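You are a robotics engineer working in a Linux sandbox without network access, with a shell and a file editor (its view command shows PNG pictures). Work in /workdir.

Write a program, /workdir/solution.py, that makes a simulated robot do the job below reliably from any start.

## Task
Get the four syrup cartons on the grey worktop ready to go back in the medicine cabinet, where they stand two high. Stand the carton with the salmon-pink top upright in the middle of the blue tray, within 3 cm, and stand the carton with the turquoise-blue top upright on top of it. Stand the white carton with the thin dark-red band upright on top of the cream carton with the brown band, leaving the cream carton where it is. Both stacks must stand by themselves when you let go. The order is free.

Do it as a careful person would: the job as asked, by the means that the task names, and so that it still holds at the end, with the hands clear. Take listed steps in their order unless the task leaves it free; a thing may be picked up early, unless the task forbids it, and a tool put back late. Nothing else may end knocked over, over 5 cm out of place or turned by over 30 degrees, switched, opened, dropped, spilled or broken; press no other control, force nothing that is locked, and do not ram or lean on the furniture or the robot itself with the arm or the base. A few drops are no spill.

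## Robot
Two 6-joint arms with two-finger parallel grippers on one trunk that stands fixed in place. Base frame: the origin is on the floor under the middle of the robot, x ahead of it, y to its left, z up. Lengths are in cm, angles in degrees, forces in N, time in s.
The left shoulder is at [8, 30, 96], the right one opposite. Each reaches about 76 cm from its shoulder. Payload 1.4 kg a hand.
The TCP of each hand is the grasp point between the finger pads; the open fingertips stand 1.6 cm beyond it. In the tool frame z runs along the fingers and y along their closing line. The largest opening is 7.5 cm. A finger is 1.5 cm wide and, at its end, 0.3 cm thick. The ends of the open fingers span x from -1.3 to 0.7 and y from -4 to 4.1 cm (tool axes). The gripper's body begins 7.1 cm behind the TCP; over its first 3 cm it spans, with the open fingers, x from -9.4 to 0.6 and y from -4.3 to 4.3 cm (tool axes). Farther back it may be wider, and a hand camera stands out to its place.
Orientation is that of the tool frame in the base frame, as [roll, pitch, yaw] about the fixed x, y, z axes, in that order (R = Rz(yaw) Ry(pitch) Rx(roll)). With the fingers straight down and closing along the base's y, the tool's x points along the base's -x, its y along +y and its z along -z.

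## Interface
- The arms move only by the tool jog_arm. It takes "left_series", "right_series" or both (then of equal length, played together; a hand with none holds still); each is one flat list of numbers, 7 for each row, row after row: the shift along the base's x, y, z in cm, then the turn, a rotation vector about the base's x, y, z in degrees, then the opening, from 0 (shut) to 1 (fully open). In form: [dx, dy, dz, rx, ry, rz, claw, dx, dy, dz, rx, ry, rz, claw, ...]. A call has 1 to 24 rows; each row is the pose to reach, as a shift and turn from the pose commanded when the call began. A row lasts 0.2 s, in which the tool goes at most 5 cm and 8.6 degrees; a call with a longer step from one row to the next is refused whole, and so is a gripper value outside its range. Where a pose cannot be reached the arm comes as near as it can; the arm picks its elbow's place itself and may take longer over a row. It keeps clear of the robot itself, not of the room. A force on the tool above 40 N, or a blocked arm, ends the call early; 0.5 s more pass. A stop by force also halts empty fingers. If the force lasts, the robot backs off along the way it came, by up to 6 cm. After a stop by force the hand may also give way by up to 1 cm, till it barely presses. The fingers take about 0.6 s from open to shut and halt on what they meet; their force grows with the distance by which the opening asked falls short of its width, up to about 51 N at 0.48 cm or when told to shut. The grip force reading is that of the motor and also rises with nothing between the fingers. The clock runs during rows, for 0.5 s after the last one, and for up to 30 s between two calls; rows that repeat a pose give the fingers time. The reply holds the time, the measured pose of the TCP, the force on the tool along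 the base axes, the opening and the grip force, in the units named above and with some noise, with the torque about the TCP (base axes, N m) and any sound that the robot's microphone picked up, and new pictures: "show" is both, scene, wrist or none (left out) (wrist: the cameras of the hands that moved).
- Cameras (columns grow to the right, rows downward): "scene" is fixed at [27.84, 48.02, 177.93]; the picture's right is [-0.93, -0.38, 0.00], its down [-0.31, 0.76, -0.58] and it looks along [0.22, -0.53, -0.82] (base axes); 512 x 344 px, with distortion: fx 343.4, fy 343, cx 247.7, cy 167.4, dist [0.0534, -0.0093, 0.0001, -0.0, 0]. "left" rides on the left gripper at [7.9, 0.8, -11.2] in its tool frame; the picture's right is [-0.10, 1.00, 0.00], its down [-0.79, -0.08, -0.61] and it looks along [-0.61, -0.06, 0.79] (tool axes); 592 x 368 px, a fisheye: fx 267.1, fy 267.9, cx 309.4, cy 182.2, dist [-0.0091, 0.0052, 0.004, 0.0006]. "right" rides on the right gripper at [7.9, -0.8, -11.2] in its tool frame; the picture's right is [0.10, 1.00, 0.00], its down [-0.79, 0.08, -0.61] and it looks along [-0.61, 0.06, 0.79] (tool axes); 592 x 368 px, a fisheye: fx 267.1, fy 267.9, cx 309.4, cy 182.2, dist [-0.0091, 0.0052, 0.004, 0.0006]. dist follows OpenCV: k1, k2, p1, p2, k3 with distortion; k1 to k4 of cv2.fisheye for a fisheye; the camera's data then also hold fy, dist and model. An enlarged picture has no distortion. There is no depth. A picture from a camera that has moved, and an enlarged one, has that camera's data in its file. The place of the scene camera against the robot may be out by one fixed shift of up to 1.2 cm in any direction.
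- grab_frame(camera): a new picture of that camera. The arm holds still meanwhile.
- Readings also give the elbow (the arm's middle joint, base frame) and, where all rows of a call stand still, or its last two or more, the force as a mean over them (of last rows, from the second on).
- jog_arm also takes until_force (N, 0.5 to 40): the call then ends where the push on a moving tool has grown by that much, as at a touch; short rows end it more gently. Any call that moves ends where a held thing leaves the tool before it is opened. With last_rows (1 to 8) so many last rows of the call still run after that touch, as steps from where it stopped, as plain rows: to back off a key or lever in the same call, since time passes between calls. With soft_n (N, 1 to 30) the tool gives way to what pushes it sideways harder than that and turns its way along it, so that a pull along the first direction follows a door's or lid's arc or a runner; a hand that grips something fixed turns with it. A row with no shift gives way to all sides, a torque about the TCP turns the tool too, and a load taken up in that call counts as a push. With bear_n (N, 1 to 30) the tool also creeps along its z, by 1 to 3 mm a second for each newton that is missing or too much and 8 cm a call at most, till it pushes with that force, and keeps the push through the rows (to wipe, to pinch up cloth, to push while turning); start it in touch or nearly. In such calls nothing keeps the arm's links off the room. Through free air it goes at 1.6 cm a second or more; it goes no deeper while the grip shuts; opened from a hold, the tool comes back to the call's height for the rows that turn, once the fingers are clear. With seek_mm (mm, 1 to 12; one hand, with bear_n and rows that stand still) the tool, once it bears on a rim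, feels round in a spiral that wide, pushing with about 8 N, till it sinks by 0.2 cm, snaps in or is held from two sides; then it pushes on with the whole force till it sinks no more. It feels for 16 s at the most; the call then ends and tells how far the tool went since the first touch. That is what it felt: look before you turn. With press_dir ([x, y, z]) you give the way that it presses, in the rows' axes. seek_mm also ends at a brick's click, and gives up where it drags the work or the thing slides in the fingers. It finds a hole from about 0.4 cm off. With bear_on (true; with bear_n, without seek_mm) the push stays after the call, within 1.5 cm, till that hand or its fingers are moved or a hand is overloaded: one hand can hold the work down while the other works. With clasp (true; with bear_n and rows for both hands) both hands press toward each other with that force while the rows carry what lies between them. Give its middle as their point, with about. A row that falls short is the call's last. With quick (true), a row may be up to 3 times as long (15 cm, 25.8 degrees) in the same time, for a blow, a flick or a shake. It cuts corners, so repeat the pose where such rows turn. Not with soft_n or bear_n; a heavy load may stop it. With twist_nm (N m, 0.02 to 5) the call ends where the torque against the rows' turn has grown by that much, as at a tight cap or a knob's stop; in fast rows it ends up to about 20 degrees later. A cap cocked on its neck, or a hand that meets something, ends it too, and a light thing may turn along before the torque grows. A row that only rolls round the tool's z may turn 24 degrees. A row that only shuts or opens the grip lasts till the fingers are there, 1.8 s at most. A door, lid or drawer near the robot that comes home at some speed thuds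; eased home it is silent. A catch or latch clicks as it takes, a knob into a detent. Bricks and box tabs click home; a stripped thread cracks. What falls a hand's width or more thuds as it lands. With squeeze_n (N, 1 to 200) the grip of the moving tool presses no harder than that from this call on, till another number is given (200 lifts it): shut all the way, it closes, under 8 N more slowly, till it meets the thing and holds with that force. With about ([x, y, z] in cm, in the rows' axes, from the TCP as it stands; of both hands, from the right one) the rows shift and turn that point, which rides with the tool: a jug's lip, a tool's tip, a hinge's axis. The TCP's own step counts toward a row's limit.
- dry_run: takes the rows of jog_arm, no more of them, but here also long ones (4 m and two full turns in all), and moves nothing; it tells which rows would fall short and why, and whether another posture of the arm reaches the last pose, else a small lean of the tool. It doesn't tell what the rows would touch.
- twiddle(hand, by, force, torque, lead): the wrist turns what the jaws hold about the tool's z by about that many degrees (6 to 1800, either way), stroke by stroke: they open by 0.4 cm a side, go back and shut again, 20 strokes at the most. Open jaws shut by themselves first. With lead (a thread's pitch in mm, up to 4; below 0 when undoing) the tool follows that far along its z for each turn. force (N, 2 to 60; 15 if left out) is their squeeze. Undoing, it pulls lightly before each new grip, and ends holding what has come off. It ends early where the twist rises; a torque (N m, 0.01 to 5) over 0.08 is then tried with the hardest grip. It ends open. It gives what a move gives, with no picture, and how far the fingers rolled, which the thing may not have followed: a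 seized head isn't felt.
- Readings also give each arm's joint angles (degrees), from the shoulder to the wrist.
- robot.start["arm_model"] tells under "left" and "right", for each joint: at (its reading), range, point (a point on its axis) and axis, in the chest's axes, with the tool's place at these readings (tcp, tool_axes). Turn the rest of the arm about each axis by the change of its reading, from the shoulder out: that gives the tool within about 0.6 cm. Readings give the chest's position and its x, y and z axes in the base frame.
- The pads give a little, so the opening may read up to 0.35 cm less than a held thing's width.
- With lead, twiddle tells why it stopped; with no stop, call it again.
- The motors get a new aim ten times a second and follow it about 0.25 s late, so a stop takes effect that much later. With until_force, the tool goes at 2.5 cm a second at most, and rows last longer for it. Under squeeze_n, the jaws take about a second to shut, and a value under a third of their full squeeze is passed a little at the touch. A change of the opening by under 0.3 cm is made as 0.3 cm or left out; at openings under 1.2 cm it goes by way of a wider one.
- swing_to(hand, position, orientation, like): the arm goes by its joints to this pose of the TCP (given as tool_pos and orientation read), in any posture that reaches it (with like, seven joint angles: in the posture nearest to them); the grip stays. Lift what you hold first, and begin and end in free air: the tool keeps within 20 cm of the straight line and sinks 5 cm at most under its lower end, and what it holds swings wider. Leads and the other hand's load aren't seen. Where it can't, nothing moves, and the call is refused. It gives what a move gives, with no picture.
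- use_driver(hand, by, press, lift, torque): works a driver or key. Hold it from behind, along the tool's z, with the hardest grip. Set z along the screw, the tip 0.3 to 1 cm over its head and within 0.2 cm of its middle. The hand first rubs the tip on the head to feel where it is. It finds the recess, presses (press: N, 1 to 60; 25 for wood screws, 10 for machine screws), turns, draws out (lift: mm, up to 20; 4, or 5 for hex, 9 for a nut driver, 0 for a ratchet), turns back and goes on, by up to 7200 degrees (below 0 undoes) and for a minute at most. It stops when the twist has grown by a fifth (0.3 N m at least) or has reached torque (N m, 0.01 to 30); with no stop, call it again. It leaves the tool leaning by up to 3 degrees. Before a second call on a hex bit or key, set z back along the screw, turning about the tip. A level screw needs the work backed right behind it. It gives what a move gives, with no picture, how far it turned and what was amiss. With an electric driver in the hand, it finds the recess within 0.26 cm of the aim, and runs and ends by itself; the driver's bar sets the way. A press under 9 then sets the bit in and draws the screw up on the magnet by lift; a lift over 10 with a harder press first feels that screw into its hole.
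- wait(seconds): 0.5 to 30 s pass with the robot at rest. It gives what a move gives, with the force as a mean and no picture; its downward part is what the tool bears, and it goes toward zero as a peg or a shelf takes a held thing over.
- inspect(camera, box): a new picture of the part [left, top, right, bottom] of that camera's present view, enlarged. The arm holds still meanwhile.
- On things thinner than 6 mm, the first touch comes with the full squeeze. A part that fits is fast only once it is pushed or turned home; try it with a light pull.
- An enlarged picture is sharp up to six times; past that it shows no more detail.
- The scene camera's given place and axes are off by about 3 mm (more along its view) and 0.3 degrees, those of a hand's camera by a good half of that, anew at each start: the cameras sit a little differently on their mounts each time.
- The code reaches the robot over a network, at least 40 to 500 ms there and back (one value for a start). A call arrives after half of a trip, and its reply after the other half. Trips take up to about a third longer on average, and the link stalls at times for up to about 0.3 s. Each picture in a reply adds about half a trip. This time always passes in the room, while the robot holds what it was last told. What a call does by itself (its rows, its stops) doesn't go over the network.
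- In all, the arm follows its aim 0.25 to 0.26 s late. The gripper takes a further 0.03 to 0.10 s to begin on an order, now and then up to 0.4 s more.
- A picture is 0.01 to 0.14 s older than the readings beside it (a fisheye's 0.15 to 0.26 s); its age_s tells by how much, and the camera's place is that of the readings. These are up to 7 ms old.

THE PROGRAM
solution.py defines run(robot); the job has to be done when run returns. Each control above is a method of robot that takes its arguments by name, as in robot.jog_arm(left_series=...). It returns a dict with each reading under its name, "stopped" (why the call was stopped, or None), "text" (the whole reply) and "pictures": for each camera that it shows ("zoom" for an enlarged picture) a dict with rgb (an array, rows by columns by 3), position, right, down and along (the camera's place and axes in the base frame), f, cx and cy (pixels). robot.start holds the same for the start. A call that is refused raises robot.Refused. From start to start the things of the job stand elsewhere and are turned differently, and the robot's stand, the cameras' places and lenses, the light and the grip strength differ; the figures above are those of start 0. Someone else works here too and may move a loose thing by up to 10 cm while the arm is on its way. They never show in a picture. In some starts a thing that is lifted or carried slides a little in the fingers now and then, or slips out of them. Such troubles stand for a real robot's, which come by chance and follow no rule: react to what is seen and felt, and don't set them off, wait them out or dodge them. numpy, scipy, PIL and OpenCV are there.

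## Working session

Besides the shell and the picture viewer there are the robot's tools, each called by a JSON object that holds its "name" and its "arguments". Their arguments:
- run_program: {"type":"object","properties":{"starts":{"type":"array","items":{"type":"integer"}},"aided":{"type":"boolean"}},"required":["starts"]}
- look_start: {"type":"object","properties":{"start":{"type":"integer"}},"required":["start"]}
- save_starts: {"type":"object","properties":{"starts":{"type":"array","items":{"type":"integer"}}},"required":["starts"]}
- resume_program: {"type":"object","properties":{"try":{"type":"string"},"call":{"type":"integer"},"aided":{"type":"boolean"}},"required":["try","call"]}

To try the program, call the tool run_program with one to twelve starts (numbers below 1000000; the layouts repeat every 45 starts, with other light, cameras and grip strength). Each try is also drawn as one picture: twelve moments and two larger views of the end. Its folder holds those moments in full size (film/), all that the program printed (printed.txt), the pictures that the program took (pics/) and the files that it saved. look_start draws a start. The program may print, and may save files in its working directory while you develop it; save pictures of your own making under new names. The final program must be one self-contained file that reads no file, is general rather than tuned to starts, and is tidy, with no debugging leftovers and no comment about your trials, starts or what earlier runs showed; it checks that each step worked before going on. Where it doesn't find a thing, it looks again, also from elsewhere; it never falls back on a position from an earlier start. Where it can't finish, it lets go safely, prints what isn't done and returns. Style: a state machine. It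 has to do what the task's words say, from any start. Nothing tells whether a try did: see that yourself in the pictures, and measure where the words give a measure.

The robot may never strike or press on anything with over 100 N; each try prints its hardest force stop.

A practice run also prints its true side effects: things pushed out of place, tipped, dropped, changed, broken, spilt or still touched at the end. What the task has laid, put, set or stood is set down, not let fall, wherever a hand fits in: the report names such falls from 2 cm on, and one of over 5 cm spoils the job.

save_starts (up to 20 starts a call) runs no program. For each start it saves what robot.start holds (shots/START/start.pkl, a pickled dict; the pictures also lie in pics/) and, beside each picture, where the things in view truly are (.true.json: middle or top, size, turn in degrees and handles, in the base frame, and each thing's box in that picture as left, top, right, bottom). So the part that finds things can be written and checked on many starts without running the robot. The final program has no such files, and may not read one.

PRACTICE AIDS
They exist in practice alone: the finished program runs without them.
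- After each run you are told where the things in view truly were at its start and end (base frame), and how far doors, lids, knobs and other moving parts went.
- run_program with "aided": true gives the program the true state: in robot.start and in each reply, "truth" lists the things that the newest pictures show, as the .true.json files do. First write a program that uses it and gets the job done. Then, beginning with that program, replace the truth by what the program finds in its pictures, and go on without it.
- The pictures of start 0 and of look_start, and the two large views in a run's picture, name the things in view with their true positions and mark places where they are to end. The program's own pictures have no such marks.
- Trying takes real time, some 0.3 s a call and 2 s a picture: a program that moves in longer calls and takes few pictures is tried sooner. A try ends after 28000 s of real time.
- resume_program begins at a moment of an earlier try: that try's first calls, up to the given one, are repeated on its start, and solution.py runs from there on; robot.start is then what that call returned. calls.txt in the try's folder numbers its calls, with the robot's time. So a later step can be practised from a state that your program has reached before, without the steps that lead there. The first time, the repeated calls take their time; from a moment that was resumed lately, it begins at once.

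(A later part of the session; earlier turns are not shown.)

```bash
cd /workdir; cat src/b_arm.py src/c_vision.py
```

```text
# ---------------------------------------------------------------- the arms

UPPER_ARM, FOREARM, WRIST_LINK, ELBOW_STRAIGHT = 26.4, 25.224, 7.4, 13.76
TCP_FROM_WRIST = np.array([4.4, 0.0, 16.63])
JOINT_LIMITS = np.array([[-100, -80, 18.0, -84, -83, -112], [100, 115, 165, 84, 83, 112]])
OPENING = 7.5


def arm_base(side):
    return np.array([6.0, 30.0 * SIDES[side], 96.0])


def links(side, q):
    """Shoulder, elbow, forearm's end and wrist centre."""
    azimuth = np.radians(q[..., :1])
    out = np.concatenate([np.cos(azimuth), np.sin(azimuth), 0 * azimuth], -1)
    points = [arm_base(side) + 2 * out]
    leans = np.cumsum(q[..., 1:4], -1) - [0, ELBOW_STRAIGHT, 0]
    for length, lean in zip((UPPER_ARM, FOREARM, WRIST_LINK), np.moveaxis(np.radians(leans), -1, 0)):
        points.append(points[-1] + length * (out * np.sin(lean)[..., None] + UP * np.cos(lean)[..., None]))
    return np.stack(points, -2)


def forward(side, q):
    wrist = spin(2, q[..., 0]) @ spin(1, q[..., 1:4].sum(-1)) @ spin(0, -q[..., 4]) @ spin(2, q[..., 5])
    return frame(links(side, q)[..., 3, :]) @ wrist @ frame(TCP_FROM_WRIST)


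def inverse(side, pose):
    """Joint angles for tool poses, and by how many cm the arm could stretch further."""
    x, y, z = np.moveaxis(pose[..., :3, :3], -1, 0)
    wrist = pose[..., :3, 3] - pose[..., :3, :3] @ TCP_FROM_WRIST - arm_base(side)
    out = unit(wrist * [1, 1, 0])
    across = np.cross(UP, out)
    lean = np.arctan2((z * out).sum(-1), z[..., 2])
    reach = (wrist * out).sum(-1) - 2 - WRIST_LINK * np.sin(lean)
    height = wrist[..., 2] - WRIST_LINK * np.cos(lean)
    span = np.hypot(reach, height)
    bend = np.arccos(np.clip((span ** 2 - UPPER_ARM ** 2 - FOREARM ** 2) / (2 * UPPER_ARM * FOREARM), -1, 1))
    shoulder = np.arctan2(reach, height) - np.arctan2(FOREARM * np.sin(bend), UPPER_ARM + FOREARM * np.cos(bend))
    elbow = bend + np.radians(ELBOW_STRAIGHT)
    pitch = (lean - shoulder - elbow + np.pi) % (2 * np.pi) - np.pi
    swing = np.arcsin(np.clip((z * across).sum(-1), -1, 1))
    roll = np.arctan2((x * across).sum(-1), (y * across).sum(-1))
    q = np.stack([np.arctan2(out[..., 1], out[..., 0]), shoulder, elbow, pitch, swing, roll], -1)
    return np.degrees(q), UPPER_ARM + FOREARM - span


def tool_axes(pitch, yaw):
    """The tool at the origin with a level closing line, pointing to yaw and down by pitch."""
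    return spin(2, yaw) @ spin(1, 90 + np.asarray(pitch, float))


def hand_spheres(side, opening):
    """Fingers, body and camera stalk as spheres (x, y, z, radius) in the tool frame."""
    finger = [(0.3, 1.3, 0.3), (-0.5, 1.1, 0.3), (0.3, 0.2, 0.45), (-0.9, 0, 0.45), (0.3, -1.3, 0.75),
              (-1.5, -1.3, 0.75), (0.2, -3, 1.1), (-2.2, -3, 1.1), (-0.2, -5, 1.5), (-3, -5, 1.5),
              (-5.5, -5.6, 1.4), (-8, -6.2, 1.3)]
    lens = 0.85 * SIDES[side]
    return np.array([(x, s * (opening / 2 + r), z, r) for x, z, r in finger for s in (-1, 1)]
                    + [(x, y, -8.3, 1.8) for x in (-1.1, -4.4, -7.7) for y in (-2.6, 0, 2.6)]
                    + [(-4.4, 0, z, 3.2) for z in (-11.5, -14, -16.6, -19.5)] + [(-10, 0, -16.6, 3.8)]
                    + [(x, lens * x / 8.5, -12.2, 0.7) for x in np.arange(-0.5, 7.1, 1.25)]
                    + [(8.55, lens, -12.15, 1.5)])


def arm_spheres(side, pose, opening):
    """Centres and radii of spheres that cover the hand and the arm, for tool poses."""
    hand = hand_spheres(side, opening)
    shoulder, elbow, end, _ = np.moveaxis(links(side, inverse(side, pose)[0]), -2, 0)
    chain = [a + t * (b - a) for a, b in ((end, elbow), (elbow, shoulder)) for t in np.arange(5) / 5]
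    radii = np.r_[hand[:, 3], np.tile([4.5, 3.6, 3.6, 3.6, 4], 2)]
    return np.concatenate([apply(pose, hand[:, :3]), np.stack(chain, -2)], -2), radii



# ---------------------------------------------------------------- vision

TEXELS = 12
FIELD = np.array([[27.0, -58.0], [96.0, 36.0]])
RANDOM = np.random.default_rng(0)
PRINT_SHEET = """
@@ATLAS@@
"""


def opponent(rgb):
    """Log brightness and two log colour contrasts: a change of light only adds to them."""
    return np.log(rgb.astype(np.float32) + 10) @ np.float32([[0.33, 1, -0.5], [0.34, -1, -0.5], [0.33, 0, 1]])


def blur(image, sigma):
    return cv2.GaussianBlur(image, (0, 0), sigma, borderType=cv2.BORDER_CONSTANT)


class View:
    """A picture with its camera's pose and a mask of the pixels that nothing hides."""

    def __init__(self, camera, picture):
        axes = np.column_stack([picture["right"], picture["down"], picture["along"]])
        self.camera, self.picture = camera, picture
        self.pose = self.given = frame(picture["position"], Rotation.from_matrix(axes).as_matrix())
        self.image = opponent(picture["rgb"])
        tints = self.image[::4, ::4, 1:].reshape(-1, 2)
        self.image[..., 1:] -= np.median([(0, 0), *tints[np.abs(tints).max(1) < 0.3]], axis=0)
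        self.smoothed = {0: self.image}
        self.cover([], [])

    @property
    def eye(self):
        return self.pose[:3, 3]

    def distance(self, points):
        return np.linalg.norm(points - self.eye, axis=-1)

    def pixels(self, points):
        lens = self.picture
        local = (points - self.eye).astype(np.float32) @ self.pose[:3, :3].astype(np.float32)
        radius = np.hypot(local[..., 0], local[..., 1]) + 1e-6
        if lens.get("model") == "fisheye":
            ray, terms = np.minimum(np.arctan2(radius, local[..., 2]), 1.5), lens["dist"][3::-1]
        else:
            ray, terms = np.minimum(radius / np.maximum(local[..., 2], 1e-3), 2), lens.get("dist", [0, 0])[1::-1]
        scale = ray * np.polyval(np.float32([*terms, 1]), ray * ray) / radius
        focal, centre = np.float32([[lens["f"], lens.get("fy", lens["f"])], [lens["cx"], lens["cy"]]])
        return local[..., :2] * scale[..., None] * focal + centre

    def cover(self, spheres, boxes, depth=np.inf):
        """Mask the picture's rim and the spheres and boxes that are nearer than depth."""
        height, width = self.image.shape[:2]
        self.free = np.pad(np.ones((height - 4, width - 4), np.uint8), 2)
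        if self.picture.get("model") == "fisheye":
            rows, columns = np.ogrid[:height, :width]
            self.free &= np.hypot(columns - self.picture["cx"], rows - self.picture["cy"]) < 1.08 * self.picture["f"]
        for centres, radii in spheres:
            ahead = (centres - self.eye) @ self.pose[:3, 2]
            near = (self.distance(centres) < depth) & (ahead > radii + 3)
            sizes = (radii + 0.3) * self.picture["f"] / self.distance(centres)
            for spot, size in zip(self.pixels(centres)[near], sizes[near]):
                cv2.circle(self.free, spot.astype(int).tolist(), int(size) + 1, 0, -1)
        for pose, half in boxes:
            outline = apply(pose, lattice(half, 7))
            outline = outline[(outline - self.eye) @ self.pose[:3, 2] > 0.1]
            if self.distance(pose[:3, 3]) < depth and len(outline) > 2:
                cv2.fillConvexPoly(self.free, cv2.convexHull(self.pixels(outline).astype(np.int32)), 0)

    def sample(self, points, spacing):
        """Colours at a 2-D array of points, smoothed to suit their spacing, and which of them show."""
        spots = self.pixels(points)
        step = spacing * self.picture["f"] / self.distance(points[::3, ::3].mean((0, 1)))
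        level = int(round(2 * np.log2(max(step, 1))))
        if level not in self.smoothed:
            self.smoothed[level] = cv2.GaussianBlur(self.image, (0, 0), 0.4 * 2 ** (level / 2))
        colours = cv2.remap(self.smoothed[level], spots, None, cv2.INTER_LINEAR)
        return colours, cv2.remap(self.free, spots, None, cv2.INTER_NEAREST) > 0


class Face:
    """One printed face of a carton: points on it, in the carton's frame, and their colours."""

    def __init__(self, half, normal, down, rgb):
        self.normal, self.down = np.array(normal, float), np.array(down, float)
        self.right = np.cross(self.normal, self.down)
        self.centre = self.normal * half
        self.size = 2 * np.abs([self.right, self.down]) @ half
        self.pitch = self.size / rgb.shape[1::-1]
        across, along = np.meshgrid(*(np.arange(n) - (n - 1) / 2 for n in rgb.shape[1::-1]))
        points = self.centre + np.stack([across, along], -1) * self.pitch @ [self.right, self.down]
        self.points, self.colours = points[2:-2, 2:-2], opponent(rgb)[2:-2, 2:-2]

    def dots(self, spacing):
        shape = np.rint(self.size / spacing).astype(int).tolist()
        return [cv2.resize(a, shape, interpolation=cv2.INTER_AREA).reshape(-1, 3) for a in (self.points, self.colours)]

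    def facing(self, pose, eye):
        return (unit(eye - pose[..., :3, 3] - pose[..., :3, :3] @ self.centre) * (pose[..., :3, :3] @ self.normal)).sum(-1)


def read_prints():
    """Each carton's faces, from a sheet that holds its side, back, front and top."""
    sheet = cv2.imdecode(np.frombuffer(base64.b64decode(PRINT_SHEET), np.uint8), cv2.IMREAD_COLOR)[..., ::-1]
    prints = {}
    for name, strip in zip(SIZES, np.split(sheet, len(SIZES), axis=1)):
        side, back, front, top = np.split(strip, 4, axis=1)
        walls = (((1, 0, 0), side), ((0, 1, 0), back), ((-1, 0, 0), side), ((0, -1, 0), front))
        prints[name] = [Face(HALF[name], normal, -UP, rgb) for normal, rgb in walls]
        prints[name].append(Face(HALF[name], UP, (1, 0, 0), top[:top.shape[1]]))
    return prints


PRINTS = read_prints()


def proposals(view, name, rest):
    """Poses on the worktop, all lying like rest, whose upper face matches a plan of the picture."""
    step, found = 0.4, []
    face = max(PRINTS[name], key=lambda face: rest[2, :3] @ face.normal)
    grid = field(step)
    plan, free = view.sample(grid + UP * apply(rest, face.centre)[2], step)
    plan -= plan.mean((0, 1))
    points, colours = face.dots(step)
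    colours -= colours.mean(0)
    contrast = (colours ** 2).sum(1).mean()
    for pose in spin(2, np.arange(0, 360, 12)) @ rest:
        cells = np.rint(apply(pose, points)[:, 1::-1] / step).astype(int)
        radius = np.abs(cells).max()
        kernel = np.zeros((2 * radius + 1, 2 * radius + 1, 4), np.float32)
        np.add.at(kernel, tuple(cells.T + radius), np.c_[colours, np.ones(len(cells))] / len(cells))
        match = sum(cv2.filter2D(plan[..., i], -1, kernel[..., i]) for i in range(3))
        variance = (cv2.filter2D(plan ** 2, -1, kernel[..., 3]) - cv2.filter2D(plan, -1, kernel[..., 3]) ** 2).sum(2)
        score = match / np.sqrt(variance + 0.15 * contrast)
        score *= free & (score >= cv2.dilate(score, np.ones((3, 3))))
        found.append(frame(grid.reshape(-1, 3)[np.argsort(-score.ravel())[:100]]) @ pose)
    return np.concatenate(found)


def likeness(view, name, poses, spacing=0.5):
    """How well each pose explains the picture (at most 1), and the area in cm2 that it would show."""
    score, area = np.zeros((2, len(poses)))
    for face in PRINTS[name]:
        facing = face.facing(poses, view.eye)
        shown = facing > 0.2
        if not shown.any():
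            continue
        points, colours = face.dots(spacing)
        seen, free = view.sample(apply(poses[shown], points), spacing)
        share = np.float32(free / (free.sum(1, keepdims=True) + 1e-6))[:, None]
        a, b = ((x - share @ x) * np.float32([1, 5, 5]) for x in (seen, colours))
        aa, bb, ab = ((share @ (x * y)).sum((1, 2)) for x, y in ((a, a), (b, b), (a, b)))
        tint = ((share @ (seen - colours))[:, 0, 1:] ** 2).sum(1)
        weight = facing[shown] * free.mean(1) * face.size.prod()
        score[shown] += weight * 2 * ab / (aa + bb + 15 * tint + 2e-3)
        area[shown] += weight
    return score / (area + 10), area


def scatter(poses, spread, count):
    """Random poses round the given ones; spread is a covariance matrix."""
    steps = RANDOM.multivariate_normal(np.zeros(6), spread, (count, len(poses)))
    return np.concatenate([poses, moved(poses, steps).reshape(-1, 4, 4)])


def sift(view, name, poses, spread, keep):
    """The best few separate poses that random steps lead to from many candidates."""
    for count, shrink in ((100, 1), (30, 0.25)):
        poses = scatter(poses[np.argsort(-likeness(view, name, poses)[0])[:count]], spread * shrink, 8)
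    poses, best = poses[np.argsort(-likeness(view, name, poses, 0.4)[0])], []
    while len(poses) and len(best) < keep:
        best.append(poses[0])
        poses = poses[apart(poses[0], poses) > 4]
    return np.array(best)


@dataclass
class Fit:
    """A measured pose with its information matrix, the matched share and the matched area."""
    pose: np.ndarray
    information: np.ndarray
    slope: np.ndarray
    quality: float
    area: float


def compare(view, name, pose, scale):
    """Hold a carton's print against the picture, in details of about the given size."""
    fit, total = Fit(pose, np.zeros((6, 6)), np.zeros(6), 0, 0), 1e-6
    fine, wide = scale * TEXELS, (2.5 * scale + 0.25) * TEXELS
    for face in PRINTS[name]:
        facing = face.facing(pose, view.eye)
        if facing < 0.2:
            continue
        points = apply(pose, face.points)
        seen, free = view.sample(points, 1 / TEXELS)
        if free.mean() < 0.08:
            continue
        mask = np.dstack([np.float32(free)] * 3)
        fine_mask, wide_mask = blur(mask, fine) + 1e-4, blur(mask, wide) + 1e-4
        a, b = (blur(x * mask, fine) / fine_mask - blur(x * mask, wide) / wide_mask for x in (seen, face.colours))
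        products = np.dstack([(x * y).sum(2) for x, y in ((a, a), (b, b), (a, b))])
        aa, bb, ab = np.moveaxis(blur(products * mask, wide) / wide_mask, 2, 0)
        gain = np.sqrt((aa + 1e-5) / (bb + 1e-5))
        match = ab / np.sqrt((aa + 2e-5) * (bb + 2e-5)) * np.minimum(1, np.minimum(4 * gain, 2.5 / gain))
        match = np.clip(match, 0, 1) ** 2
        worth = free * bb / (bb + 3e-4) * face.pitch.prod() * facing
        weight = worth * match / (1.08 - match) / (bb + 3e-4) / (12 * scale ** 2)
        down, right, normal = np.array([face.down, face.right, face.normal]) @ pose[:3, :3].T
        rise = (np.gradient(b, face.pitch[1], axis=0)[..., None] * down
                + np.gradient(b, face.pitch[0], axis=1)[..., None] * right)
        rays = points - view.eye
        rise -= rise @ (rays / (rays @ normal)[..., None])[..., None] * normal
        levers = np.radians(points - pose[:3, 3])[:, :, None]
        jacobian = np.concatenate([rise, np.cross(levers, rise)], -1).reshape(-1, 6)
        weighted = jacobian.T * np.repeat(weight.ravel(), 3)
        fit.information += weighted @ jacobian
        fit.slope += weighted @ (b - a / gain[..., None]).ravel()
        fit.area += (worth * match).sum()
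        total += worth.sum()
    fit.quality = fit.area / total
    return fit


def refine(view, name, pose, expected, spread):
    """Fit a carton's pose from coarse to fine, drawn toward the expected one."""
    prior = np.linalg.inv(spread)
    pixel = view.distance(pose[:3, 3]) / view.picture["f"]
    for scale in [0.45, 0.25] + [scale for scale in (0.13, 0.07) if scale > 0.6 * pixel]:
        for _ in range(5):
            fit = compare(view, name, pose, scale)
            step = np.linalg.solve(fit.information + prior, fit.slope - prior @ offset(expected, pose))
            size = np.abs(step * [1, 1, 1, 0.08, 0.08, 0.08]).max() / scale
            pose = moved(pose, step / max(1, size / 1.5))
            if size < 0.08:
                break
    return fit


def tray_outline():
    """Points round the tray's rim and foot, whose corners are rounded."""
    angles = np.radians(np.arange(7.5, 360, 15))
    way = np.stack([np.cos(angles), np.sin(angles), 0 * angles], 1)
    return np.concatenate([np.sign(way) * (HALF["tray"] - 0.9 - inset) + 0.9 * way + UP * height
                           for inset, height in ((0, 2.5), (0, 1), (0.75, -2.5))])


def fit_tray(view, expected=None):
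    """Fit the tray to how far the blue patch reaches in each direction where nothing hides it."""
    blue = (view.image[..., 2] > 0.12) & (view.image[..., 2] - view.image[..., 1] > 0.5) & (view.free > 0)
    blue = cv2.morphologyEx(np.uint8(blue), cv2.MORPH_OPEN, np.ones((3, 3)))
    spots = field(1.0) + UP * (WORKTOP + HALF["tray"][2])
    _, patches = cv2.connectedComponents(cv2.dilate(blue, np.ones((5, 5))))
    labels = cv2.remap(np.float32(patches * blue), view.pixels(spots), None, cv2.INTER_NEAREST).astype(int)
    areas = np.bincount(labels.ravel(), labels.ravel() > 0)
    if areas.max() < 150:
        return None
    angles = np.radians(np.arange(0, 360, 5))
    ways = np.array([np.cos(angles), np.sin(angles)])
    pixels = np.argwhere(np.isin(patches * blue, np.flatnonzero(areas > 60)))
    outermost = pixels[(pixels[:, ::-1] @ ways).argmax(0)]
    unhidden = cv2.erode(view.free, np.ones((7, 7)))[tuple(outermost.T)] > 0
    if unhidden.mean() < 0.5:
        return None
    ways, widths = ways[:, unhidden], (outermost[:, ::-1] * ways.T).sum(1)[unhidden] - 0.7
    centre, outline = spots[labels == areas.argmax()].mean(0), tray_outline()

    def placed(x):
        return frame([x[0], x[1], centre[2]]) @ spin(2, x[2])

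    def misfit(x):
        error = (view.pixels(apply(placed(x), outline)) @ ways).max(0) - widths
        return error * view.distance(centre) / view.picture["f"]

    guesses = [[*centre[:2], yaw] for yaw in (0, 45, 90, 135)]
    if expected is not None:
        guesses.append([*expected[:2, 3], offset(np.eye(4), expected)[5]])
    best = min((least_squares(misfit, guess, loss="cauchy", f_scale=0.25, x_scale=[1, 1, 4], diff_step=1e-3)
                for guess in guesses), key=lambda result: result.cost)
    best.x[2] += 180 * np.round((guesses[-1][2] - best.x[2]) / 180)
    information = np.zeros((6, 6))
    information[np.ix_([0, 1, 5], [0, 1, 5])] = 2 * best.jac.T @ best.jac
    return Fit(placed(best.x), information, np.zeros(6), np.mean(np.abs(best.fun) < 0.4), areas.max())


def field(step):
    """A grid of points over the part of the room where the worktop may be, at height zero."""
    x, y = np.meshgrid(*(np.arange(low, high, step) for low, high in FIELD.T))
    return np.dstack([x, y, np.zeros_like(x)])
```

```bash
cd /workdir; cat src/d_belief.py src/e_plan.py
```

```text
# ---------------------------------------------------------------- belief

SCENE_SIGMA = np.array([0.55, 0.55, 0.55, 0.2, 0.2, 0.2])
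JOINT_SIGMA = np.array([1.0, 1.0, 2.0, 3.0, 3.0, 4.0])
WANDER_SIGMA = np.array([0.15, 0.15, 0.15, 0.35, 0.35, 0.35])
RESTING = np.array([1.0, 1.0, 0.03, 0.1, 0.1, 6.0])
IN_HAND = np.array([0.5, 0.4, 0.5, 2.5, 4.0, 2.5])


class Belief:
    """Kalman filter over the things' poses and the errors of the scene camera and of the arms.

    An arm's error is an offset of each joint, a shift of its base, and a small rest that wanders
    as it moves. A held carton's pose is kept in the frame of the tool.
    """

    def __init__(self):
        arm = np.r_[JOINT_SIGMA, [0.3] * 3, WANDER_SIGMA]
        sigmas = {"scene": SCENE_SIGMA, **dict.fromkeys(SIDES, arm), **dict.fromkeys(HALF, RESTING)}
        ends = np.cumsum([len(sigma) for sigma in sigmas.values()])
        self.part = {key: np.arange(end - len(sigma), end) for (key, sigma), end in zip(sigmas.items(), ends)}
        self.state, self.spread = np.zeros(ends[-1]), np.diag(np.concatenate(list(sigmas.values())) ** 2)
        self.read, self.anchor, self.holder = {}, {}, {}

    def loosen(self, index, sigma, memory=1.0):
        self.state[index] *= memory
        self.spread[index] *= memory
        self.spread[:, index] *= memory
        self.spread[index, index] += np.square(sigma)

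    def arm_read(self, side, pose):
        way = offset(self.read.get(side, pose), pose)
        memory = np.exp(-np.linalg.norm(way[:3]) / 25 - np.linalg.norm(way[3:]) / 60)
        fresh = np.sqrt(1 - memory ** 2)
        self.loosen(self.part[side][9:], fresh * WANDER_SIGMA, memory)
        self.loosen(self.part[side][:6], fresh * 0.1 * JOINT_SIGMA)
        if self.load(side):
            self.loosen(self.part[self.load(side)], fresh * 0.2 * IN_HAND)
        self.read[side] = pose

    def put(self, name, pose, sigma, holder=None):
        """Start afresh on a thing, at rest or in a hand."""
        self.anchor[name] = np.linalg.inv(self.tool(holder)) @ pose if holder else pose
        self.holder[name] = holder
        self.loosen(self.part[name], sigma, 0)

    def forget(self, name):
        self.anchor.pop(name, None)
        self.holder.pop(name, None)

    def missing(self):
        return [name for name in HALF if name not in self.anchor]

    def load(self, side):
        return next((name for name, holder in self.holder.items() if holder == side), None)

    def tool(self, side, state=None, read=None):
        """Where the tool truly is when it is read at a pose."""
        error = (self.state if state is None else state)[..., self.part[side]]
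        read = self.read[side] if read is None else read
        q = inverse(side, read)[0]
        pose = forward(side, q + error[..., :6]) @ np.linalg.inv(forward(side, q)) @ read
        return frame(error[..., 6:9]) @ pose @ moved(np.eye(4), error[..., 9:])

    def reading_for(self, side, poses):
        read = poses
        for _ in range(4):
            read = moved(read, offset(self.tool(side, read=read), poses))
        return read

    def pose(self, name, state=None):
        state = self.state if state is None else state
        pose = moved(self.anchor[name], state[..., self.part[name]])
        return self.tool(self.holder[name], state) @ pose if self.holder[name] else pose

    def world(self):
        return {name: self.pose(name) for name in self.anchor}

    def camera(self, view, state=None):
        state = self.state if state is None else state
        if view.camera == "scene":
            return moved(view.given, state[..., self.part["scene"]])
        return self.tool(view.camera, state) @ np.linalg.inv(self.read[view.camera]) @ view.given

    def expect(self, view, name):
        """Where a thing should appear in a view, how that depends on the state, and its covariance."""
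        states = self.state + 1e-3 * np.eye(len(self.state) + 1, len(self.state), -1)
        cameras = self.camera(view, states)
        poses = cameras[0] @ np.linalg.inv(cameras) @ self.pose(name, states)
        jacobian = offset(poses[0], poses[1:]).T / 1e-3
        return poses[0], jacobian, jacobian @ self.spread @ jacobian.T

    def take(self, view, name, fit):
        """Take a measurement in, unless it is too far from what was expected."""
        expected, jacobian, spread = self.expect(view, name)
        ray = expected[:3, 3] - view.eye
        floor = block_diag((0.05 + 0.0005 * np.linalg.norm(ray)) ** 2 * np.eye(3) + 0.006 ** 2 * np.outer(ray, ray),
                           0.5 ** 2 * np.eye(3))
        gain = np.linalg.solve(np.eye(6) + fit.information @ (floor + spread), fit.information)
        error = offset(expected, fit.pose)
        if error @ gain @ error > 40:
            return False
        cross = self.spread @ jacobian.T
        self.state += cross @ gain @ error
        self.spread -= cross @ gain @ cross.T
        self.spread = (self.spread + self.spread.T) / 2
        return True


# ---------------------------------------------------------------- planning

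PARKED = {side: frame([27, 30 * sign, 112]) @ tool_axes(32, -28 * sign) for side, sign in SIDES.items()}
QUARTERS = spin(2, np.arange(0, 360, 90))
EXTRA_MOVE = 12.0
NO_WAY = 1e3


@dataclass
class Move:
    """Carry a carton: grip is the tool in its frame, target its pose as it touches down."""
    cost: float
    name: str
    side: str
    grip: np.ndarray
    target: np.ndarray
    support: str | None

    def outcome(self, world):
        return {**world, self.name: rested(self.target, self.name, surface(world, self.support))}


def rested(pose, name, height):
    """The carton come to rest with its lowest face on a surface of that height."""
    axis = np.abs(pose[2, :3]).argmax()
    up = pose[:3, axis] * np.sign(pose[2, axis])
    foot = pose[:3, 3] - up * HALF[name][axis]
    return frame([*foot[:2], height + HALF[name][axis]], turn(np.degrees(np.cross(up, UP))) @ pose[:3, :3])


def surface(world, support):
    if support in SIZES:
        return world[support][2, 3] + HALF[support][2]
    return WORKTOP + (TRAY_FLOOR if support == "tray" else 0)


def support_of(world, name, pose):
    """What a carton at a pose rests on: another carton, the tray, or None for the worktop."""
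    for other in SIZES:
        if other != name and other in world and apart(pose, world[other]) < 3 and pose[2, 3] > world[other][2, 3] + 5:
            return other
    return "tray" if "tray" in world and box_distance(pose[:3, 3] * [1, 1, 0] + UP * (WORKTOP + 1), world["tray"], HALF["tray"]) < 0 else None


def stands_on(world, name, support, within):
    pose = world[name]
    return (tilt(pose) < 5 and apart(pose, world[support]) < within
            and abs(lowest(pose, HALF[name]) - surface(world, support)) < 1)


def finished(world):
    """The cartons that stand where they belong."""
    done = set()
    for name, support in GOALS.items():
        if name in world and support in world and (support in done or support not in GOALS):
            if stands_on(world, name, support, 2.8 if support == "tray" else 1.5):
                done.add(name)
    return done


def nearest_side(point):
    return "left" if point[1] > 0 else "right"


def solids(world, *skip):
    """The cartons and the tray's walls as boxes."""
    length, width, height = HALF["tray"]
    walls = (([length - 0.5, 0, 0], [0.5, width, height]), ([0, width - 0.5, 0], [length, 0.5, height]))
    boxes = [(pose, HALF[name]) for name, pose in world.items() if name in SIZES and name not in skip]
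    if "tray" in world:
        boxes += [(world["tray"] @ frame(sign * np.array(place)), np.array(half))
                  for sign in (-1, 1) for place, half in walls]
    return boxes


def obstacles(world, side, *skip):
    """The boxes that an arm has to miss: the things and the other arm, parked."""
    other = (frame([10, -31 * SIDES[side], 110]), np.array([19.0, 8, 25]))
    return solids(world, *skip) + [other]


def gap(points, radii, boxes, floor=WORKTOP):
    """The least distance of each set of spheres from the boxes and the worktop."""
    points = np.float32(points)
    distance = points[..., 2] - floor
    for pose, half in boxes:
        distance = np.minimum(distance, box_distance(points, pose, half))
    return (distance - radii).min(-1)


def shortfall(value, wanted):
    return np.maximum(wanted - value, 0) ** 2


def joint_room(q):
    """Degrees to the nearest stop; the stretched elbow's is left to the slack."""
    return np.minimum(np.delete(q - JOINT_LIMITS[0], 2, -1).min(-1), (JOINT_LIMITS[1] - q).min(-1))


def drawn_in(side, tools, slack):
    """The tool poses, drawn back between the fingers as far as the arm's length demands."""
    back = unit(np.cross(UP, tools[..., :3, 1]))
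    for _ in range(6):
        tools = frame(1.2 * np.maximum(slack - inverse(side, tools)[1], 0)[..., None] * back) @ tools
    return tools


def lifted(side, tools, heights):
    """The tool poses raised, and drawn back so that a stretched arm gains slack as it rises."""
    slack = np.minimum(np.maximum(inverse(side, tools)[1], 0.1) + 0.1 * heights, 1.8)
    return drawn_in(side, raised(tools, heights), slack)


def grip_table(name):
    """Grips from behind a carton's x axis, as tool poses in its frame, and what each costs."""
    pitch, short, below = np.array(list(product((3, 7, 11, 15, 20, 25, 32, 42, 55, 70), (0, 0.6, 1.2), (1.5, 2.5, 3.5)))).T
    grips = frame(np.c_[-short, 0 * short, HALF[name][2] - below]) @ tool_axes(pitch, 0)
    return grips, 2 * short ** 2 + 0.3 * (3.5 - below) ** 2 + ((pitch - 32) / 35) ** 2


def stance_costs(side, name, poses, grips, boxes):
    """The cost of holding a carton at each pose by each grip, and of rising from there."""
    tools = poses[:, None] @ grips
    q, slack = inverse(side, tools)
    room = np.minimum(joint_room(q), joint_room(inverse(side, raised(tools, 8))[0]))
    ok = (slack > 0.15) & (room > 4)
    costs = np.full(ok.shape, NO_WAY)
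    if ok.any():
        rise = lifted(side, tools[ok], np.array([[0.0], [3.0], [7.0]]))
        foot = apply(rise @ np.linalg.inv(grips)[np.nonzero(ok)[1]], lattice(HALF[name])[::3])
        clear = np.minimum(gap(*arm_spheres(side, rise, 2 * HALF[name][0] + 0.9), boxes), gap(foot, -0.5, boxes, 0)).min(0)
        costs[ok] = (3 * shortfall(clear, 2.6) + NO_WAY * (clear < 0.3) + shortfall(slack[ok], 1.5)
                     + 0.02 * shortfall(room[ok], 15) + (q[ok, 4] / 45) ** 2 + (q[ok, 5] / 70) ** 2)
    return costs


def goal_spots(world, name):
    """Places for a carton's foot and their costs; in the tray also some short of the middle."""
    support = GOALS[name]
    middle = np.array([*world[support][:2, 3], surface(world, support)])
    spots = [(middle, 0)]
    if support == "tray":
        way = unit((arm_base(nearest_side(middle)) - middle) * [1, 1, 0])
        spots += [(middle + short * turn(UP * angle) @ way, short ** 2)
                  for short, angle in ((1.2, 0), (2.3, 0), (2.3, -30), (2.3, 30))]
    return spots


def goal_poses(world, name, side, spot):
    """Ways to set a carton down on a spot: turned, and leaning back a little where reach is short."""
    way = spot - arm_base(side)
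    yaws = np.degrees(np.arctan2(way[1], way[0])) + np.arange(-60, 61, 12)
    costs = np.zeros(len(yaws))
    if GOALS[name] in SIZES:
        square = offset(np.eye(4), world[GOALS[name]])[5]
        yaws = np.r_[yaws, square + np.arange(0, 360, 90)]
        costs = 1.5 * np.abs(np.sin(np.radians(2 * (yaws - square))))
    leans, edge = np.array([0.0, 4, 8]), HALF[name] * [1, 0, 1]
    poses = frame(spot) @ spin(2, yaws)[:, None] @ frame(-edge * [1, 0, 0]) @ spin(1, -leans) @ frame(edge)
    return poses.reshape(-1, 4, 4), (costs[:, None] + 0.4 * leans + 0.1 * leans ** 2).ravel()


def takes(world, name, side, held):
    """The grips that a hand can get: the tool's poses in the turned carton, those turns, the costs."""
    if held:
        grips = QUARTERS.swapaxes(1, 2) @ held.grip
        best = np.argmax(grips[:, 1, 1], keepdims=True)
        return grips[best], QUARTERS[best], np.array([0 if side == held.side else NO_WAY])
    grips, own = grip_table(name)
    costs = stance_costs(side, name, world[name] @ QUARTERS, grips, obstacles(world, side, name))
    loaded = any(stands_on(world, other, name, 4) for other in SIZES)
    return grips, QUARTERS[costs.argmin(0)], costs.min(0) + own + NO_WAY * loaded


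def moves_to(world, name, side, taken, targets, extra, support, most=100):
    """For each target pose that the hand can serve, the move with the cheapest grip."""
    best = [i for i in np.argsort(taken[2])[:most] if taken[2][i] < NO_WAY]
    if not best:
        return []
    grips, turns, costs = (column[best] for column in taken)
    costs = costs + extra[:, None] + stance_costs(side, name, targets, grips, obstacles(world, side, name, support))
    return [Move(costs[i, k], name, side, turns[k] @ grips[k], targets[i] @ turns[k].T, support)
            for i, k in enumerate(costs.argmin(1)) if costs[i, k] < NO_WAY]


def cheapest(moves):
    return sorted(moves, key=lambda move: move.cost)


def goal_moves(world, name, held):
    """The best move onto each spot that would do as the carton's goal."""
    taken, found = {side: takes(world, name, side, held) for side in SIDES}, []
    for spot, cost in goal_spots(world, name):
        moves = []
        for side in SIDES:
            targets, extra = goal_poses(world, name, side, spot)
            moves += moves_to(world, name, side, taken[side], targets, extra + cost, GOALS[name])
        found += cheapest(moves)[:1]
    return found


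def stop_moves(world, name, held, worktop):
    """Moves to a few free places on the worktop, from which the carton can be taken to its goal."""
    room = gap(worktop[:, None] + UP * 2, 3.2, [(world[other], HALF[other]) for other in HALF if other != name], 0)
    spots, room = worktop[room > 1] + UP * HALF[name][2], room[room > 1]
    poses = (frame(spots)[:, None] @ spin(2, np.arange(-90, 91, 22.5))).reshape(-1, 4, 4)
    onward = nearest_side(world["cream" if name == "white" else "tray"][:3, 3])
    low_grip = frame([-0.6, 0, HALF[name][2] - 1.5]) @ tool_axes([11], 0)
    again = stance_costs(onward, name, (poses[:, None] @ QUARTERS).reshape(-1, 4, 4), low_grip,
                         obstacles(world, onward, name)).reshape(-1, 4).min(1)
    extra = EXTRA_MOVE + 0.2 * np.repeat(shortfall(room, 5), 9) + np.minimum(again, 20)
    moves, found = cheapest(move for side in SIDES for move in moves_to(
        world, name, side, takes(world, name, side, held), poses, extra, None, 12)), []
    while moves and len(found) < 3:
        found.append(moves[0])
        moves = [move for move in moves if apart(move.target, found[-1].target) > 8]
    return found


def search(world, worktop, stops, bound, held=None):
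    """The cheapest list of moves, below the bound, that ends the job with that many stops at most."""
    done, best, moves = finished(world) - {held and held.name}, None, []
    if len(done) == len(GOALS):
        return []
    for name in [held.name] if held else [name for name in GOALS if name not in done]:
        if GOALS[name] in done or GOALS[name] not in GOALS:
            moves += goal_moves(world, name, held)
        if stops and bound > EXTRA_MOVE:
            moves += stop_moves(world, name, held, worktop)
    for move in cheapest(moves):
        if move.cost < bound:
            rest = search(move.outcome(world), worktop, stops if move.support else stops - 1, bound - move.cost)
            if rest is not None:
                best = [move, *rest]
                bound = sum(step.cost for step in best) - 1
    return best


def plan(world, worktop, held=None):
    """The moves that end the job. Stops on the way are tried where the direct way is bad."""
    best, bound = None, NO_WAY
    for stops in range(3):
        best = search(world, worktop, stops, bound, held) or best
        bound = sum(move.cost for move in best) if best else NO_WAY
        if bound < 45 * (stops + 1):
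            break
    return best


def known_worktop(world):
    """Places that are sure to be worktop, as they lie between the things that stand on it."""
    known = [world[name][:2, 3] for name in SIZES] + list(apply(world["tray"], lattice(HALF["tray"]))[:, :2])
    spots = field(3.0).reshape(-1, 3)
    return spots[Delaunay(known).find_simplex(spots[:, :2]) >= 0] + UP * WORKTOP


def route(side, start, end, boxes, opening, load, floor=WORKTOP):
    """A path that rises from start, swings over by the joints and comes down on end, and its clearance.

    load holds the points of a carried carton in the tool frame.
    """
    def clearance(tools, level):
        clear = gap(*arm_spheres(side, tools, opening), boxes, max(level, WORKTOP))
        return np.minimum(clear, gap(apply(tools, load), 0, boxes, level)) if len(load) else clear

    heights = np.r_[0:8:2, 8:33:3]
    joints = [np.clip(inverse(side, lifted(side, pose, heights))[0], *JOINT_LIMITS) for pose in (start, end)]
    rise, fall = forward(side, np.array(joints))
    swings = forward(side, np.linspace(joints[0][:, None], joints[1][None], 30))
    over = clearance(swings, floor).min(0)
    up, down = (np.minimum.accumulate(np.r_[9, clearance(column[1:], 0)]) for column in (rise, fall))
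    ends = np.minimum.outer(up, down)
    costs = 0.1 * np.add.outer(heights, heights) + 2 * shortfall(over, 3.5) + shortfall(ends, 1.2)
    i, k = np.unravel_index(costs.argmin(), costs.shape)
    return np.concatenate([rise[:i], swings[:, i, k], fall[:k][::-1]]), min(over[i, k], ends[i, k] + 0.5)


def finger_opening(side, name, tool, boxes):
    """The opening that leaves the fingers the most room between a carton and its neighbours."""
    width, column = 2 * HALF[name][0], lifted(side, tool, np.arange(0.0, 6))
    return max(np.arange(OPENING, width + 0.8, -0.2), key=lambda opening: min(
        (opening - width) / 2, gap(*arm_spheres(side, column, opening), boxes).min()) + 0.01 * opening)
```

```bash
cd /workdir; cat src/f_rig.py src/g_job.py
```

```text
# ---------------------------------------------------------------- moving and looking

SQUEEZE = 20


class Trouble(Exception):
    """A step didn't go as planned."""


class Rig:
    """The robot's arms and cameras; all that they report is passed on to the belief."""

    def __init__(self, robot):
        self.robot, self.belief = robot, Belief()
        self.claw = dict.fromkeys(SIDES, 1.0)
        self.readings = {}
        self.note(robot.start)
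        self.lenses = {camera: View(camera, picture) for camera, picture in robot.start["pictures"].items()}
        self.mounts = {side: np.linalg.inv(self.belief.read[side]) @ self.lenses[side].given for side in SIDES}

    def note(self, reply):
        self.readings.update(reply)
        for side in SIDES:
            axes = Rotation.from_euler("xyz", self.readings[f"{side}_orientation"], degrees=True).as_matrix()
            self.belief.arm_read(side, frame(self.readings[f"{side}_tool_pos"], axes))
        return reply

    def opening(self, side):
        return self.readings[f"{side}_opening"]

    def grips(self, side, name):
        return self.claw[side] == 0 and abs(self.opening(side) - 2 * HALF[name][0]) < 0.7

    def jog(self, side, rows, **options):
        series = np.c_[rows, np.full(len(rows), self.claw[side])].ravel().tolist()
        try:
            stopped = self.note(self.robot.jog_arm(**{f"{side}_series": series}, **options))["stopped"]
        except self.robot.Refused as refusal:
            raise Trouble(f"the {side} arm refused a move: {refusal}") from refusal
        if stopped:
            raise Trouble(f"the {side} arm stopped: {stopped}")
        name = self.belief.load(side)
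        if name and self.claw[side] == 0 and not self.grips(side, name):
            raise Trouble(f"the {name} carton has slipped out")

    def set_fingers(self, side, opening):
        self.claw[side] = opening / OPENING
        self.jog(side, np.zeros((4, 6)), squeeze_n=SQUEEZE)

    def follow(self, side, poses, step=3.5):
        """Lead the tool through the poses. Rows count from its reading, so its sag carries over."""
        path = drawn_in(side, self.belief.reading_for(side, np.asarray(poses)), 0.05)
        for stroke in strokes(np.concatenate([self.belief.read[side][None], path]), step):
            rows = offset(self.belief.read[side], stroke)
            self.jog(side, np.vstack([rows, rows[-1], rows[-1]]))

    def settle(self, side, pose, within, tries=4):
        """Take up what the soft joints leave of a move."""
        for _ in range(tries):
            if differ(self.belief.tool(side), pose) > within:
                self.follow(side, [pose], 1.0)

    def rise(self, side, height):
        self.follow(side, lifted(side, self.belief.tool(side), np.linspace(0, height, 5)[1:]), 1.5)

    def travel(self, side, end):
        """Take the tool, with what it holds, over everything to a pose; higher while a thing is missing."""
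        floor = WORKTOP + (2 * HALF["pink"][2] if self.belief.missing() else 0)
        for _ in range(3):
            world, start, name = self.belief.world(), self.belief.tool(side), self.belief.load(side)
            load = apply(np.linalg.inv(start) @ world[name], lattice(HALF[name])) if name else []
            path, clear = route(side, start, end, obstacles(world, side, name), self.opening(side), load, floor)
            if clear < 0.3:
                raise Trouble(f"the {side} arm has no free way")
            self.follow(side, path)
            if differ(self.belief.tool(side), end) < 4:
                return
        raise Trouble(f"the {side} arm didn't arrive")

    def park(self, side):
        if differ(self.belief.tool(side), PARKED[side]) > 6:
            self.travel(side, PARKED[side])

    def touch_down(self, side, landing):
        """Lower the tool toward a pose in short steps, until it sinks no more because its load is borne."""
        stalls = 0
        for _ in range(24):
            tool = self.belief.tool(side)
            height = tool[2, 3] - landing[2, 3]
            if stalls >= (3 if height < 0.7 else 6) or height < -1.5:
                break
            aim = self.belief.reading_for(side, lifted(side, landing, max(height - 0.5, 0)))
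            row = np.clip(0.7 * offset(self.belief.read[side], aim), -2, 2)
            row[2] = -0.5
            self.jog(side, np.array([row / 2, row, row]))
            stalls = stalls + 1 if tool[2, 3] - self.belief.tool(side)[2, 3] < 0.17 else 0
        if stalls < 3 or abs(height) > 1.5:
            raise Trouble("the carton didn't touch down where it should")

    def aimed(self, view):
        view.pose = self.belief.camera(view)
        return view

    def lens(self, camera):
        """A camera's full view from where it is now, to tell what it would show."""
        if camera in SIDES:
            self.lenses[camera].given = self.belief.read[camera] @ self.mounts[camera]
        return self.aimed(self.lenses[camera])

    def grab(self, camera):
        return self.aimed(View(camera, self.note(self.robot.grab_frame(camera=camera))["pictures"][camera]))

    def zoom(self, camera, points):
        """An enlarged picture that holds the points, as far as the camera sees them."""
        lens = self.lens(camera)
        size, spots = np.array(lens.image.shape[1::-1]), lens.pixels(points)
        low, high = np.clip([spots.min(0), spots.max(0)], 0, size)
        extent = size * np.clip(((high - low) / size).max() + 0.06, 1 / 6, 1)
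        if extent[0] > 0.7 * size[0]:
            return self.grab(camera)
        corner = np.clip((low + high - extent) / 2, 0, size - extent)
        box = np.r_[corner, corner + extent].astype(int).tolist()
        return self.aimed(View(camera, self.note(self.robot.inspect(camera=camera, box=box))["pictures"]["zoom"]))

    def outline(self, *names):
        return np.concatenate([apply(self.belief.pose(name), lattice(HALF[name])) for name in names])

    def hide(self, view, name, pose=None):
        """Mask in a view what lies before a thing, or before anything if its pose isn't given."""
        arms = [arm_spheres(side, self.belief.tool(side), self.opening(side)) for side in SIDES]
        world = {other: place for other, place in self.belief.world().items() if other != name}
        if pose is None:
            world.pop("tray", None)
        self.aimed(view).cover(arms, solids(world), np.inf if pose is None else view.distance(pose[:3, 3]))

    def shown(self, view, name):
        """The area of a carton that a view should show."""
        pose = self.belief.pose(name)
        self.hide(view, name, pose)
        return likeness(view, name, pose[None])[1][0]

    def measure(self, view, name):
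        """Fit a carton where it is expected: True if it is there, False if not, None if that can't be told."""
        area = self.shown(view, name)
        if area < 8:
            return None
        expected, _, spread = self.belief.expect(view, name)
        spread += np.diag([0.1, 0.1, 0.1, 1, 1, 1]) ** 2
        fit = refine(view, name, expected, expected, 2 * spread)
        if fit.quality < 0.45:
            start = sift(view, name, scatter(expected[None], 2 * spread, 1500), spread / 8, 1)[0]
            fit = max(fit, refine(view, name, start, expected, 2 * spread), key=lambda fit: fit.area)
        if fit.quality > 0.28 and fit.area > 4:
            return self.belief.take(view, name, fit)
        return False if area > 14 else None

    def measure_tray(self, view):
        self.hide(view, "tray")
        fit = fit_tray(view, self.belief.world().get("tray"))
        if fit is None or fit.quality < 0.7:
            return None
        if "tray" in self.belief.missing():
            self.belief.put("tray", fit.pose, RESTING)
        return self.belief.take(view, "tray", fit)

    def review(self, view):
        """Measure all known cartons in a view, the largest first."""
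        names = [name for name in SIZES if name not in self.belief.missing()]
        return {name: self.measure(view, name) for name in sorted(names, key=lambda name: -self.shown(view, name))}

    def look(self, camera, *names):
        """Review a picture: of the named cartons, enlarged, unless they are hidden; else a full one."""
        if not names:
            return self.review(self.grab(camera))
        if max(self.shown(self.lens(camera), name) for name in names) < 8:
            return {}
        return self.review(self.zoom(camera, self.outline(*names)))

    def identify(self, camera, name, pose):
        """Look closely at a place where a carton may be, and take it into the belief if it is there."""
        view = self.zoom(camera, apply(pose, lattice(HALF[name] + 1)))
        self.hide(view, name, pose)
        spread = np.diag([0.6, 0.6, 0.3, 0.5, 0.5, 8]) ** 2
        starts = [sift(view, name, scatter(turned[None], spread, 300), spread / 8, 1)[0] for turned in pose @ QUARTERS]
        fit = max((refine(view, name, start, start, spread) for start in starts), key=lambda fit: fit.area)
        if fit.quality < 0.45 or fit.area < 12:
            return False
        height = surface(self.belief.world(), support_of(self.belief.world(), name, fit.pose))
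        self.belief.put(name, rested(fit.pose, name, height), RESTING * [2, 2, 1, 1, 1, 1])
        if not self.belief.take(view, name, fit):
            self.belief.forget(name)
        return name not in self.belief.missing()

    def find(self, view, name):
        """Search a view for a carton that stands on the worktop, in the tray or on another carton."""
        self.hide(view, name)
        standing = frame(UP * (WORKTOP + HALF[name][2]))
        world = self.belief.world()
        poses = [proposals(view, name, standing)]
        poses += [frame([*world[other][:2, 3], surface(world, other) + HALF[name][2]]) @ spin(2, np.arange(0, 360, 6))
                  for other in SIZES if other in world and not self.belief.holder[other]]
        best = sift(view, name, np.concatenate(poses), np.diag([0.25, 0.25, 0, 0, 0, 5]) ** 2, 3)
        return any(self.identify(view.camera, name, pose)
                   for pose, score in zip(best, likeness(view, name, best)[0]) if score > 0.15)


# ---------------------------------------------------------------- the state machine

MOST_SETBACKS = 4
HOVER = 4.5


class Job:
    """Each state is a method that does one step, checks it, and returns the next state."""

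    def __init__(self, robot):
        self.rig = Rig(robot)
        self.belief = self.rig.belief
        self.move, self.planned, self.worktop = None, {}, None
        self.setbacks = 0

    def run(self):
        state = self.clear_view
        while state:
            try:
                state = state()
            except Trouble as trouble:
                print(f"Setback: {trouble}")
                self.setbacks += 1
                state = self.recover if self.setbacks < MOST_SETBACKS else self.give_up

    # ------------------------------------------------------------ what the states share

    def holding(self):
        return self.move is not None and self.belief.load(self.move.side) is not None

    def gripping_pose(self):
        return self.belief.pose(self.move.name) @ self.move.grip

    def measured_grip(self):
        return np.linalg.inv(self.belief.pose(self.move.name)) @ self.belief.tool(self.move.side)

    def target(self):
        """The planned target, kept in its place on the support as that is now seen."""
        if self.move.support is None:
            return self.move.target
        shift = offset(self.planned[self.move.support], self.belief.pose(self.move.support))
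        return moved(self.move.target, shift * [1, 1, 1, 0, 0, 0])

    def landing_pose(self):
        return self.target() @ self.measured_grip()

    def stack(self):
        return [name for name in (self.move.name, self.move.support) if name in SIZES]

    def judge(self, *reviews):
        """Forget the things that a picture misses and none shows in place; that is a setback."""
        gone = [name for name in HALF if any(review.get(name) is False for review in reviews)
                and not any(review.get(name) for review in reviews) and not self.belief.holder[name]]
        gone = [name for name in gone if name == "tray" or not self.rig.look("scene", name).get(name)]
        for name in gone:
            self.belief.forget(name)
        if gone:
            raise Trouble(f"not where it was: {', '.join(gone)}")

    def overview(self):
        view = self.rig.zoom("scene", self.rig.outline(*HALF))
        return {**self.rig.review(view), "tray": self.rig.measure_tray(view)}

    def free_opening(self, tool):
        name, side = self.move.name, self.move.side
        return finger_opening(side, name, tool, obstacles(self.belief.world(), side, name))

    # ------------------------------------------------------------ the states

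    def clear_view(self):
        for side in SIDES:
            x, y, z = self.belief.read[side][:3, 3]
            self.rig.follow(side, [frame([x, y, max(z, 102)]) @ tool_axes(84, 0), PARKED[side]])
        return self.survey

    def survey(self):
        for camera in ("scene", *SIDES):
            view = self.rig.grab(camera)
            if camera in SIDES:
                self.rig.review(view)
            elif "tray" in self.belief.missing():
                self.rig.measure_tray(view)
            for name in SIZES:
                if name in self.belief.missing():
                    self.rig.find(view, name)
            if camera == "scene" and "tray" in self.belief.missing():
                self.rig.measure_tray(view)
        if self.belief.missing():
            for side in SIDES:
                self.rig.park(side)
            raise Trouble(f"not found: {', '.join(self.belief.missing())}")
        if self.worktop is None:
            self.worktop = known_worktop(self.belief.world())
        return self.choose

    def choose(self):
        self.planned = self.belief.world()
        if self.holding():
            self.move.grip = self.measured_grip()
        elif len(finished(self.planned)) == len(GOALS):
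            return self.verify
        moves = plan(self.planned, self.worktop, self.move if self.holding() else None)
        if not moves:
            raise Trouble("no way was found to go on")
        self.move = moves[0]
        self.rig.park(OTHER[self.move.side])
        return self.carry if self.holding() else self.approach

    def approach(self):
        name, side = self.move.name, self.move.side
        depth = HALF[name][2] - self.move.grip[2, 3]
        self.rig.travel(side, lifted(side, self.gripping_pose(), depth + HOVER))
        self.judge(self.rig.look(side), self.rig.look("scene", name), self.overview())
        self.rig.set_fingers(side, self.free_opening(self.gripping_pose()))
        self.rig.settle(side, lifted(side, self.gripping_pose(), depth + 2.5), 0.3)
        self.rig.follow(side, lifted(side, self.gripping_pose(), np.linspace(depth + 2.5, 0, 4)), 1.2)
        return self.grasp

    def grasp(self):
        name, side = self.move.name, self.move.side
        self.judge(self.rig.look(side))
        self.rig.settle(side, self.gripping_pose(), 0.5, 2)
        self.rig.set_fingers(side, 0)
        if not self.rig.grips(side, name):
            raise Trouble(f"the fingers didn't close on the {name} carton")
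        self.belief.put(name, self.belief.pose(name), IN_HAND, side)
        self.rig.rise(side, 3.5)
        self.rig.look(side)
        return self.choose

    def carry(self):
        name, side = self.move.name, self.move.side
        self.rig.travel(side, lifted(side, self.landing_pose(), HOVER + 0.5))
        self.belief.loosen(self.belief.part[name], IN_HAND)
        self.judge(self.rig.look(side), self.rig.look("scene", *self.stack()),
                   self.rig.look(OTHER[side], *self.stack()), self.overview())
        return self.set_down

    def set_down(self):
        name, side = self.move.name, self.move.side
        self.rig.follow(side, [lifted(side, self.landing_pose(), 2.5)], 1.2)
        self.rig.settle(side, lifted(side, self.landing_pose(), 2.0), 0.6, 2)
        self.rig.touch_down(side, self.landing_pose())
        self.judge(self.rig.look(side), self.rig.look("scene", *self.stack()))
        return self.release

    def release(self):
        name, side = self.move.name, self.move.side
        world = self.belief.world()
        self.rig.set_fingers(side, self.free_opening(self.belief.tool(side)))
        self.belief.put(name, rested(world[name], name, surface(world, self.move.support)), RESTING * 0.7)
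        self.rig.look(side)
        self.rig.rise(side, 7)
        self.judge(self.rig.look("scene", *self.stack()))
        return self.choose

    def verify(self):
        for side in SIDES:
            self.rig.park(side)
        self.judge(self.overview(), self.rig.look("scene", "pink", "turquoise"), self.rig.look("scene", "white", "cream"))
        if len(finished(self.belief.world())) < len(GOALS):
            raise Trouble("a carton is out of place")
        print("Both stacks stand.")

    def recover(self):
        for side in SIDES:
            name = self.belief.load(side)
            if name and not self.rig.grips(side, name):
                self.belief.forget(name)
            if self.rig.claw[side] == 0 and not self.belief.load(side):
                self.rig.set_fingers(side, OPENING)
        if self.move and self.belief.tool(self.move.side)[2, 3] < 104 + 11 * self.holding():
            self.rig.rise(self.move.side, 6)
        return self.survey

    def give_up(self):
        print("Not done:", ", ".join(sorted(set(GOALS) - finished(self.belief.world()))))


def run(robot):
    Job(robot).run()
```

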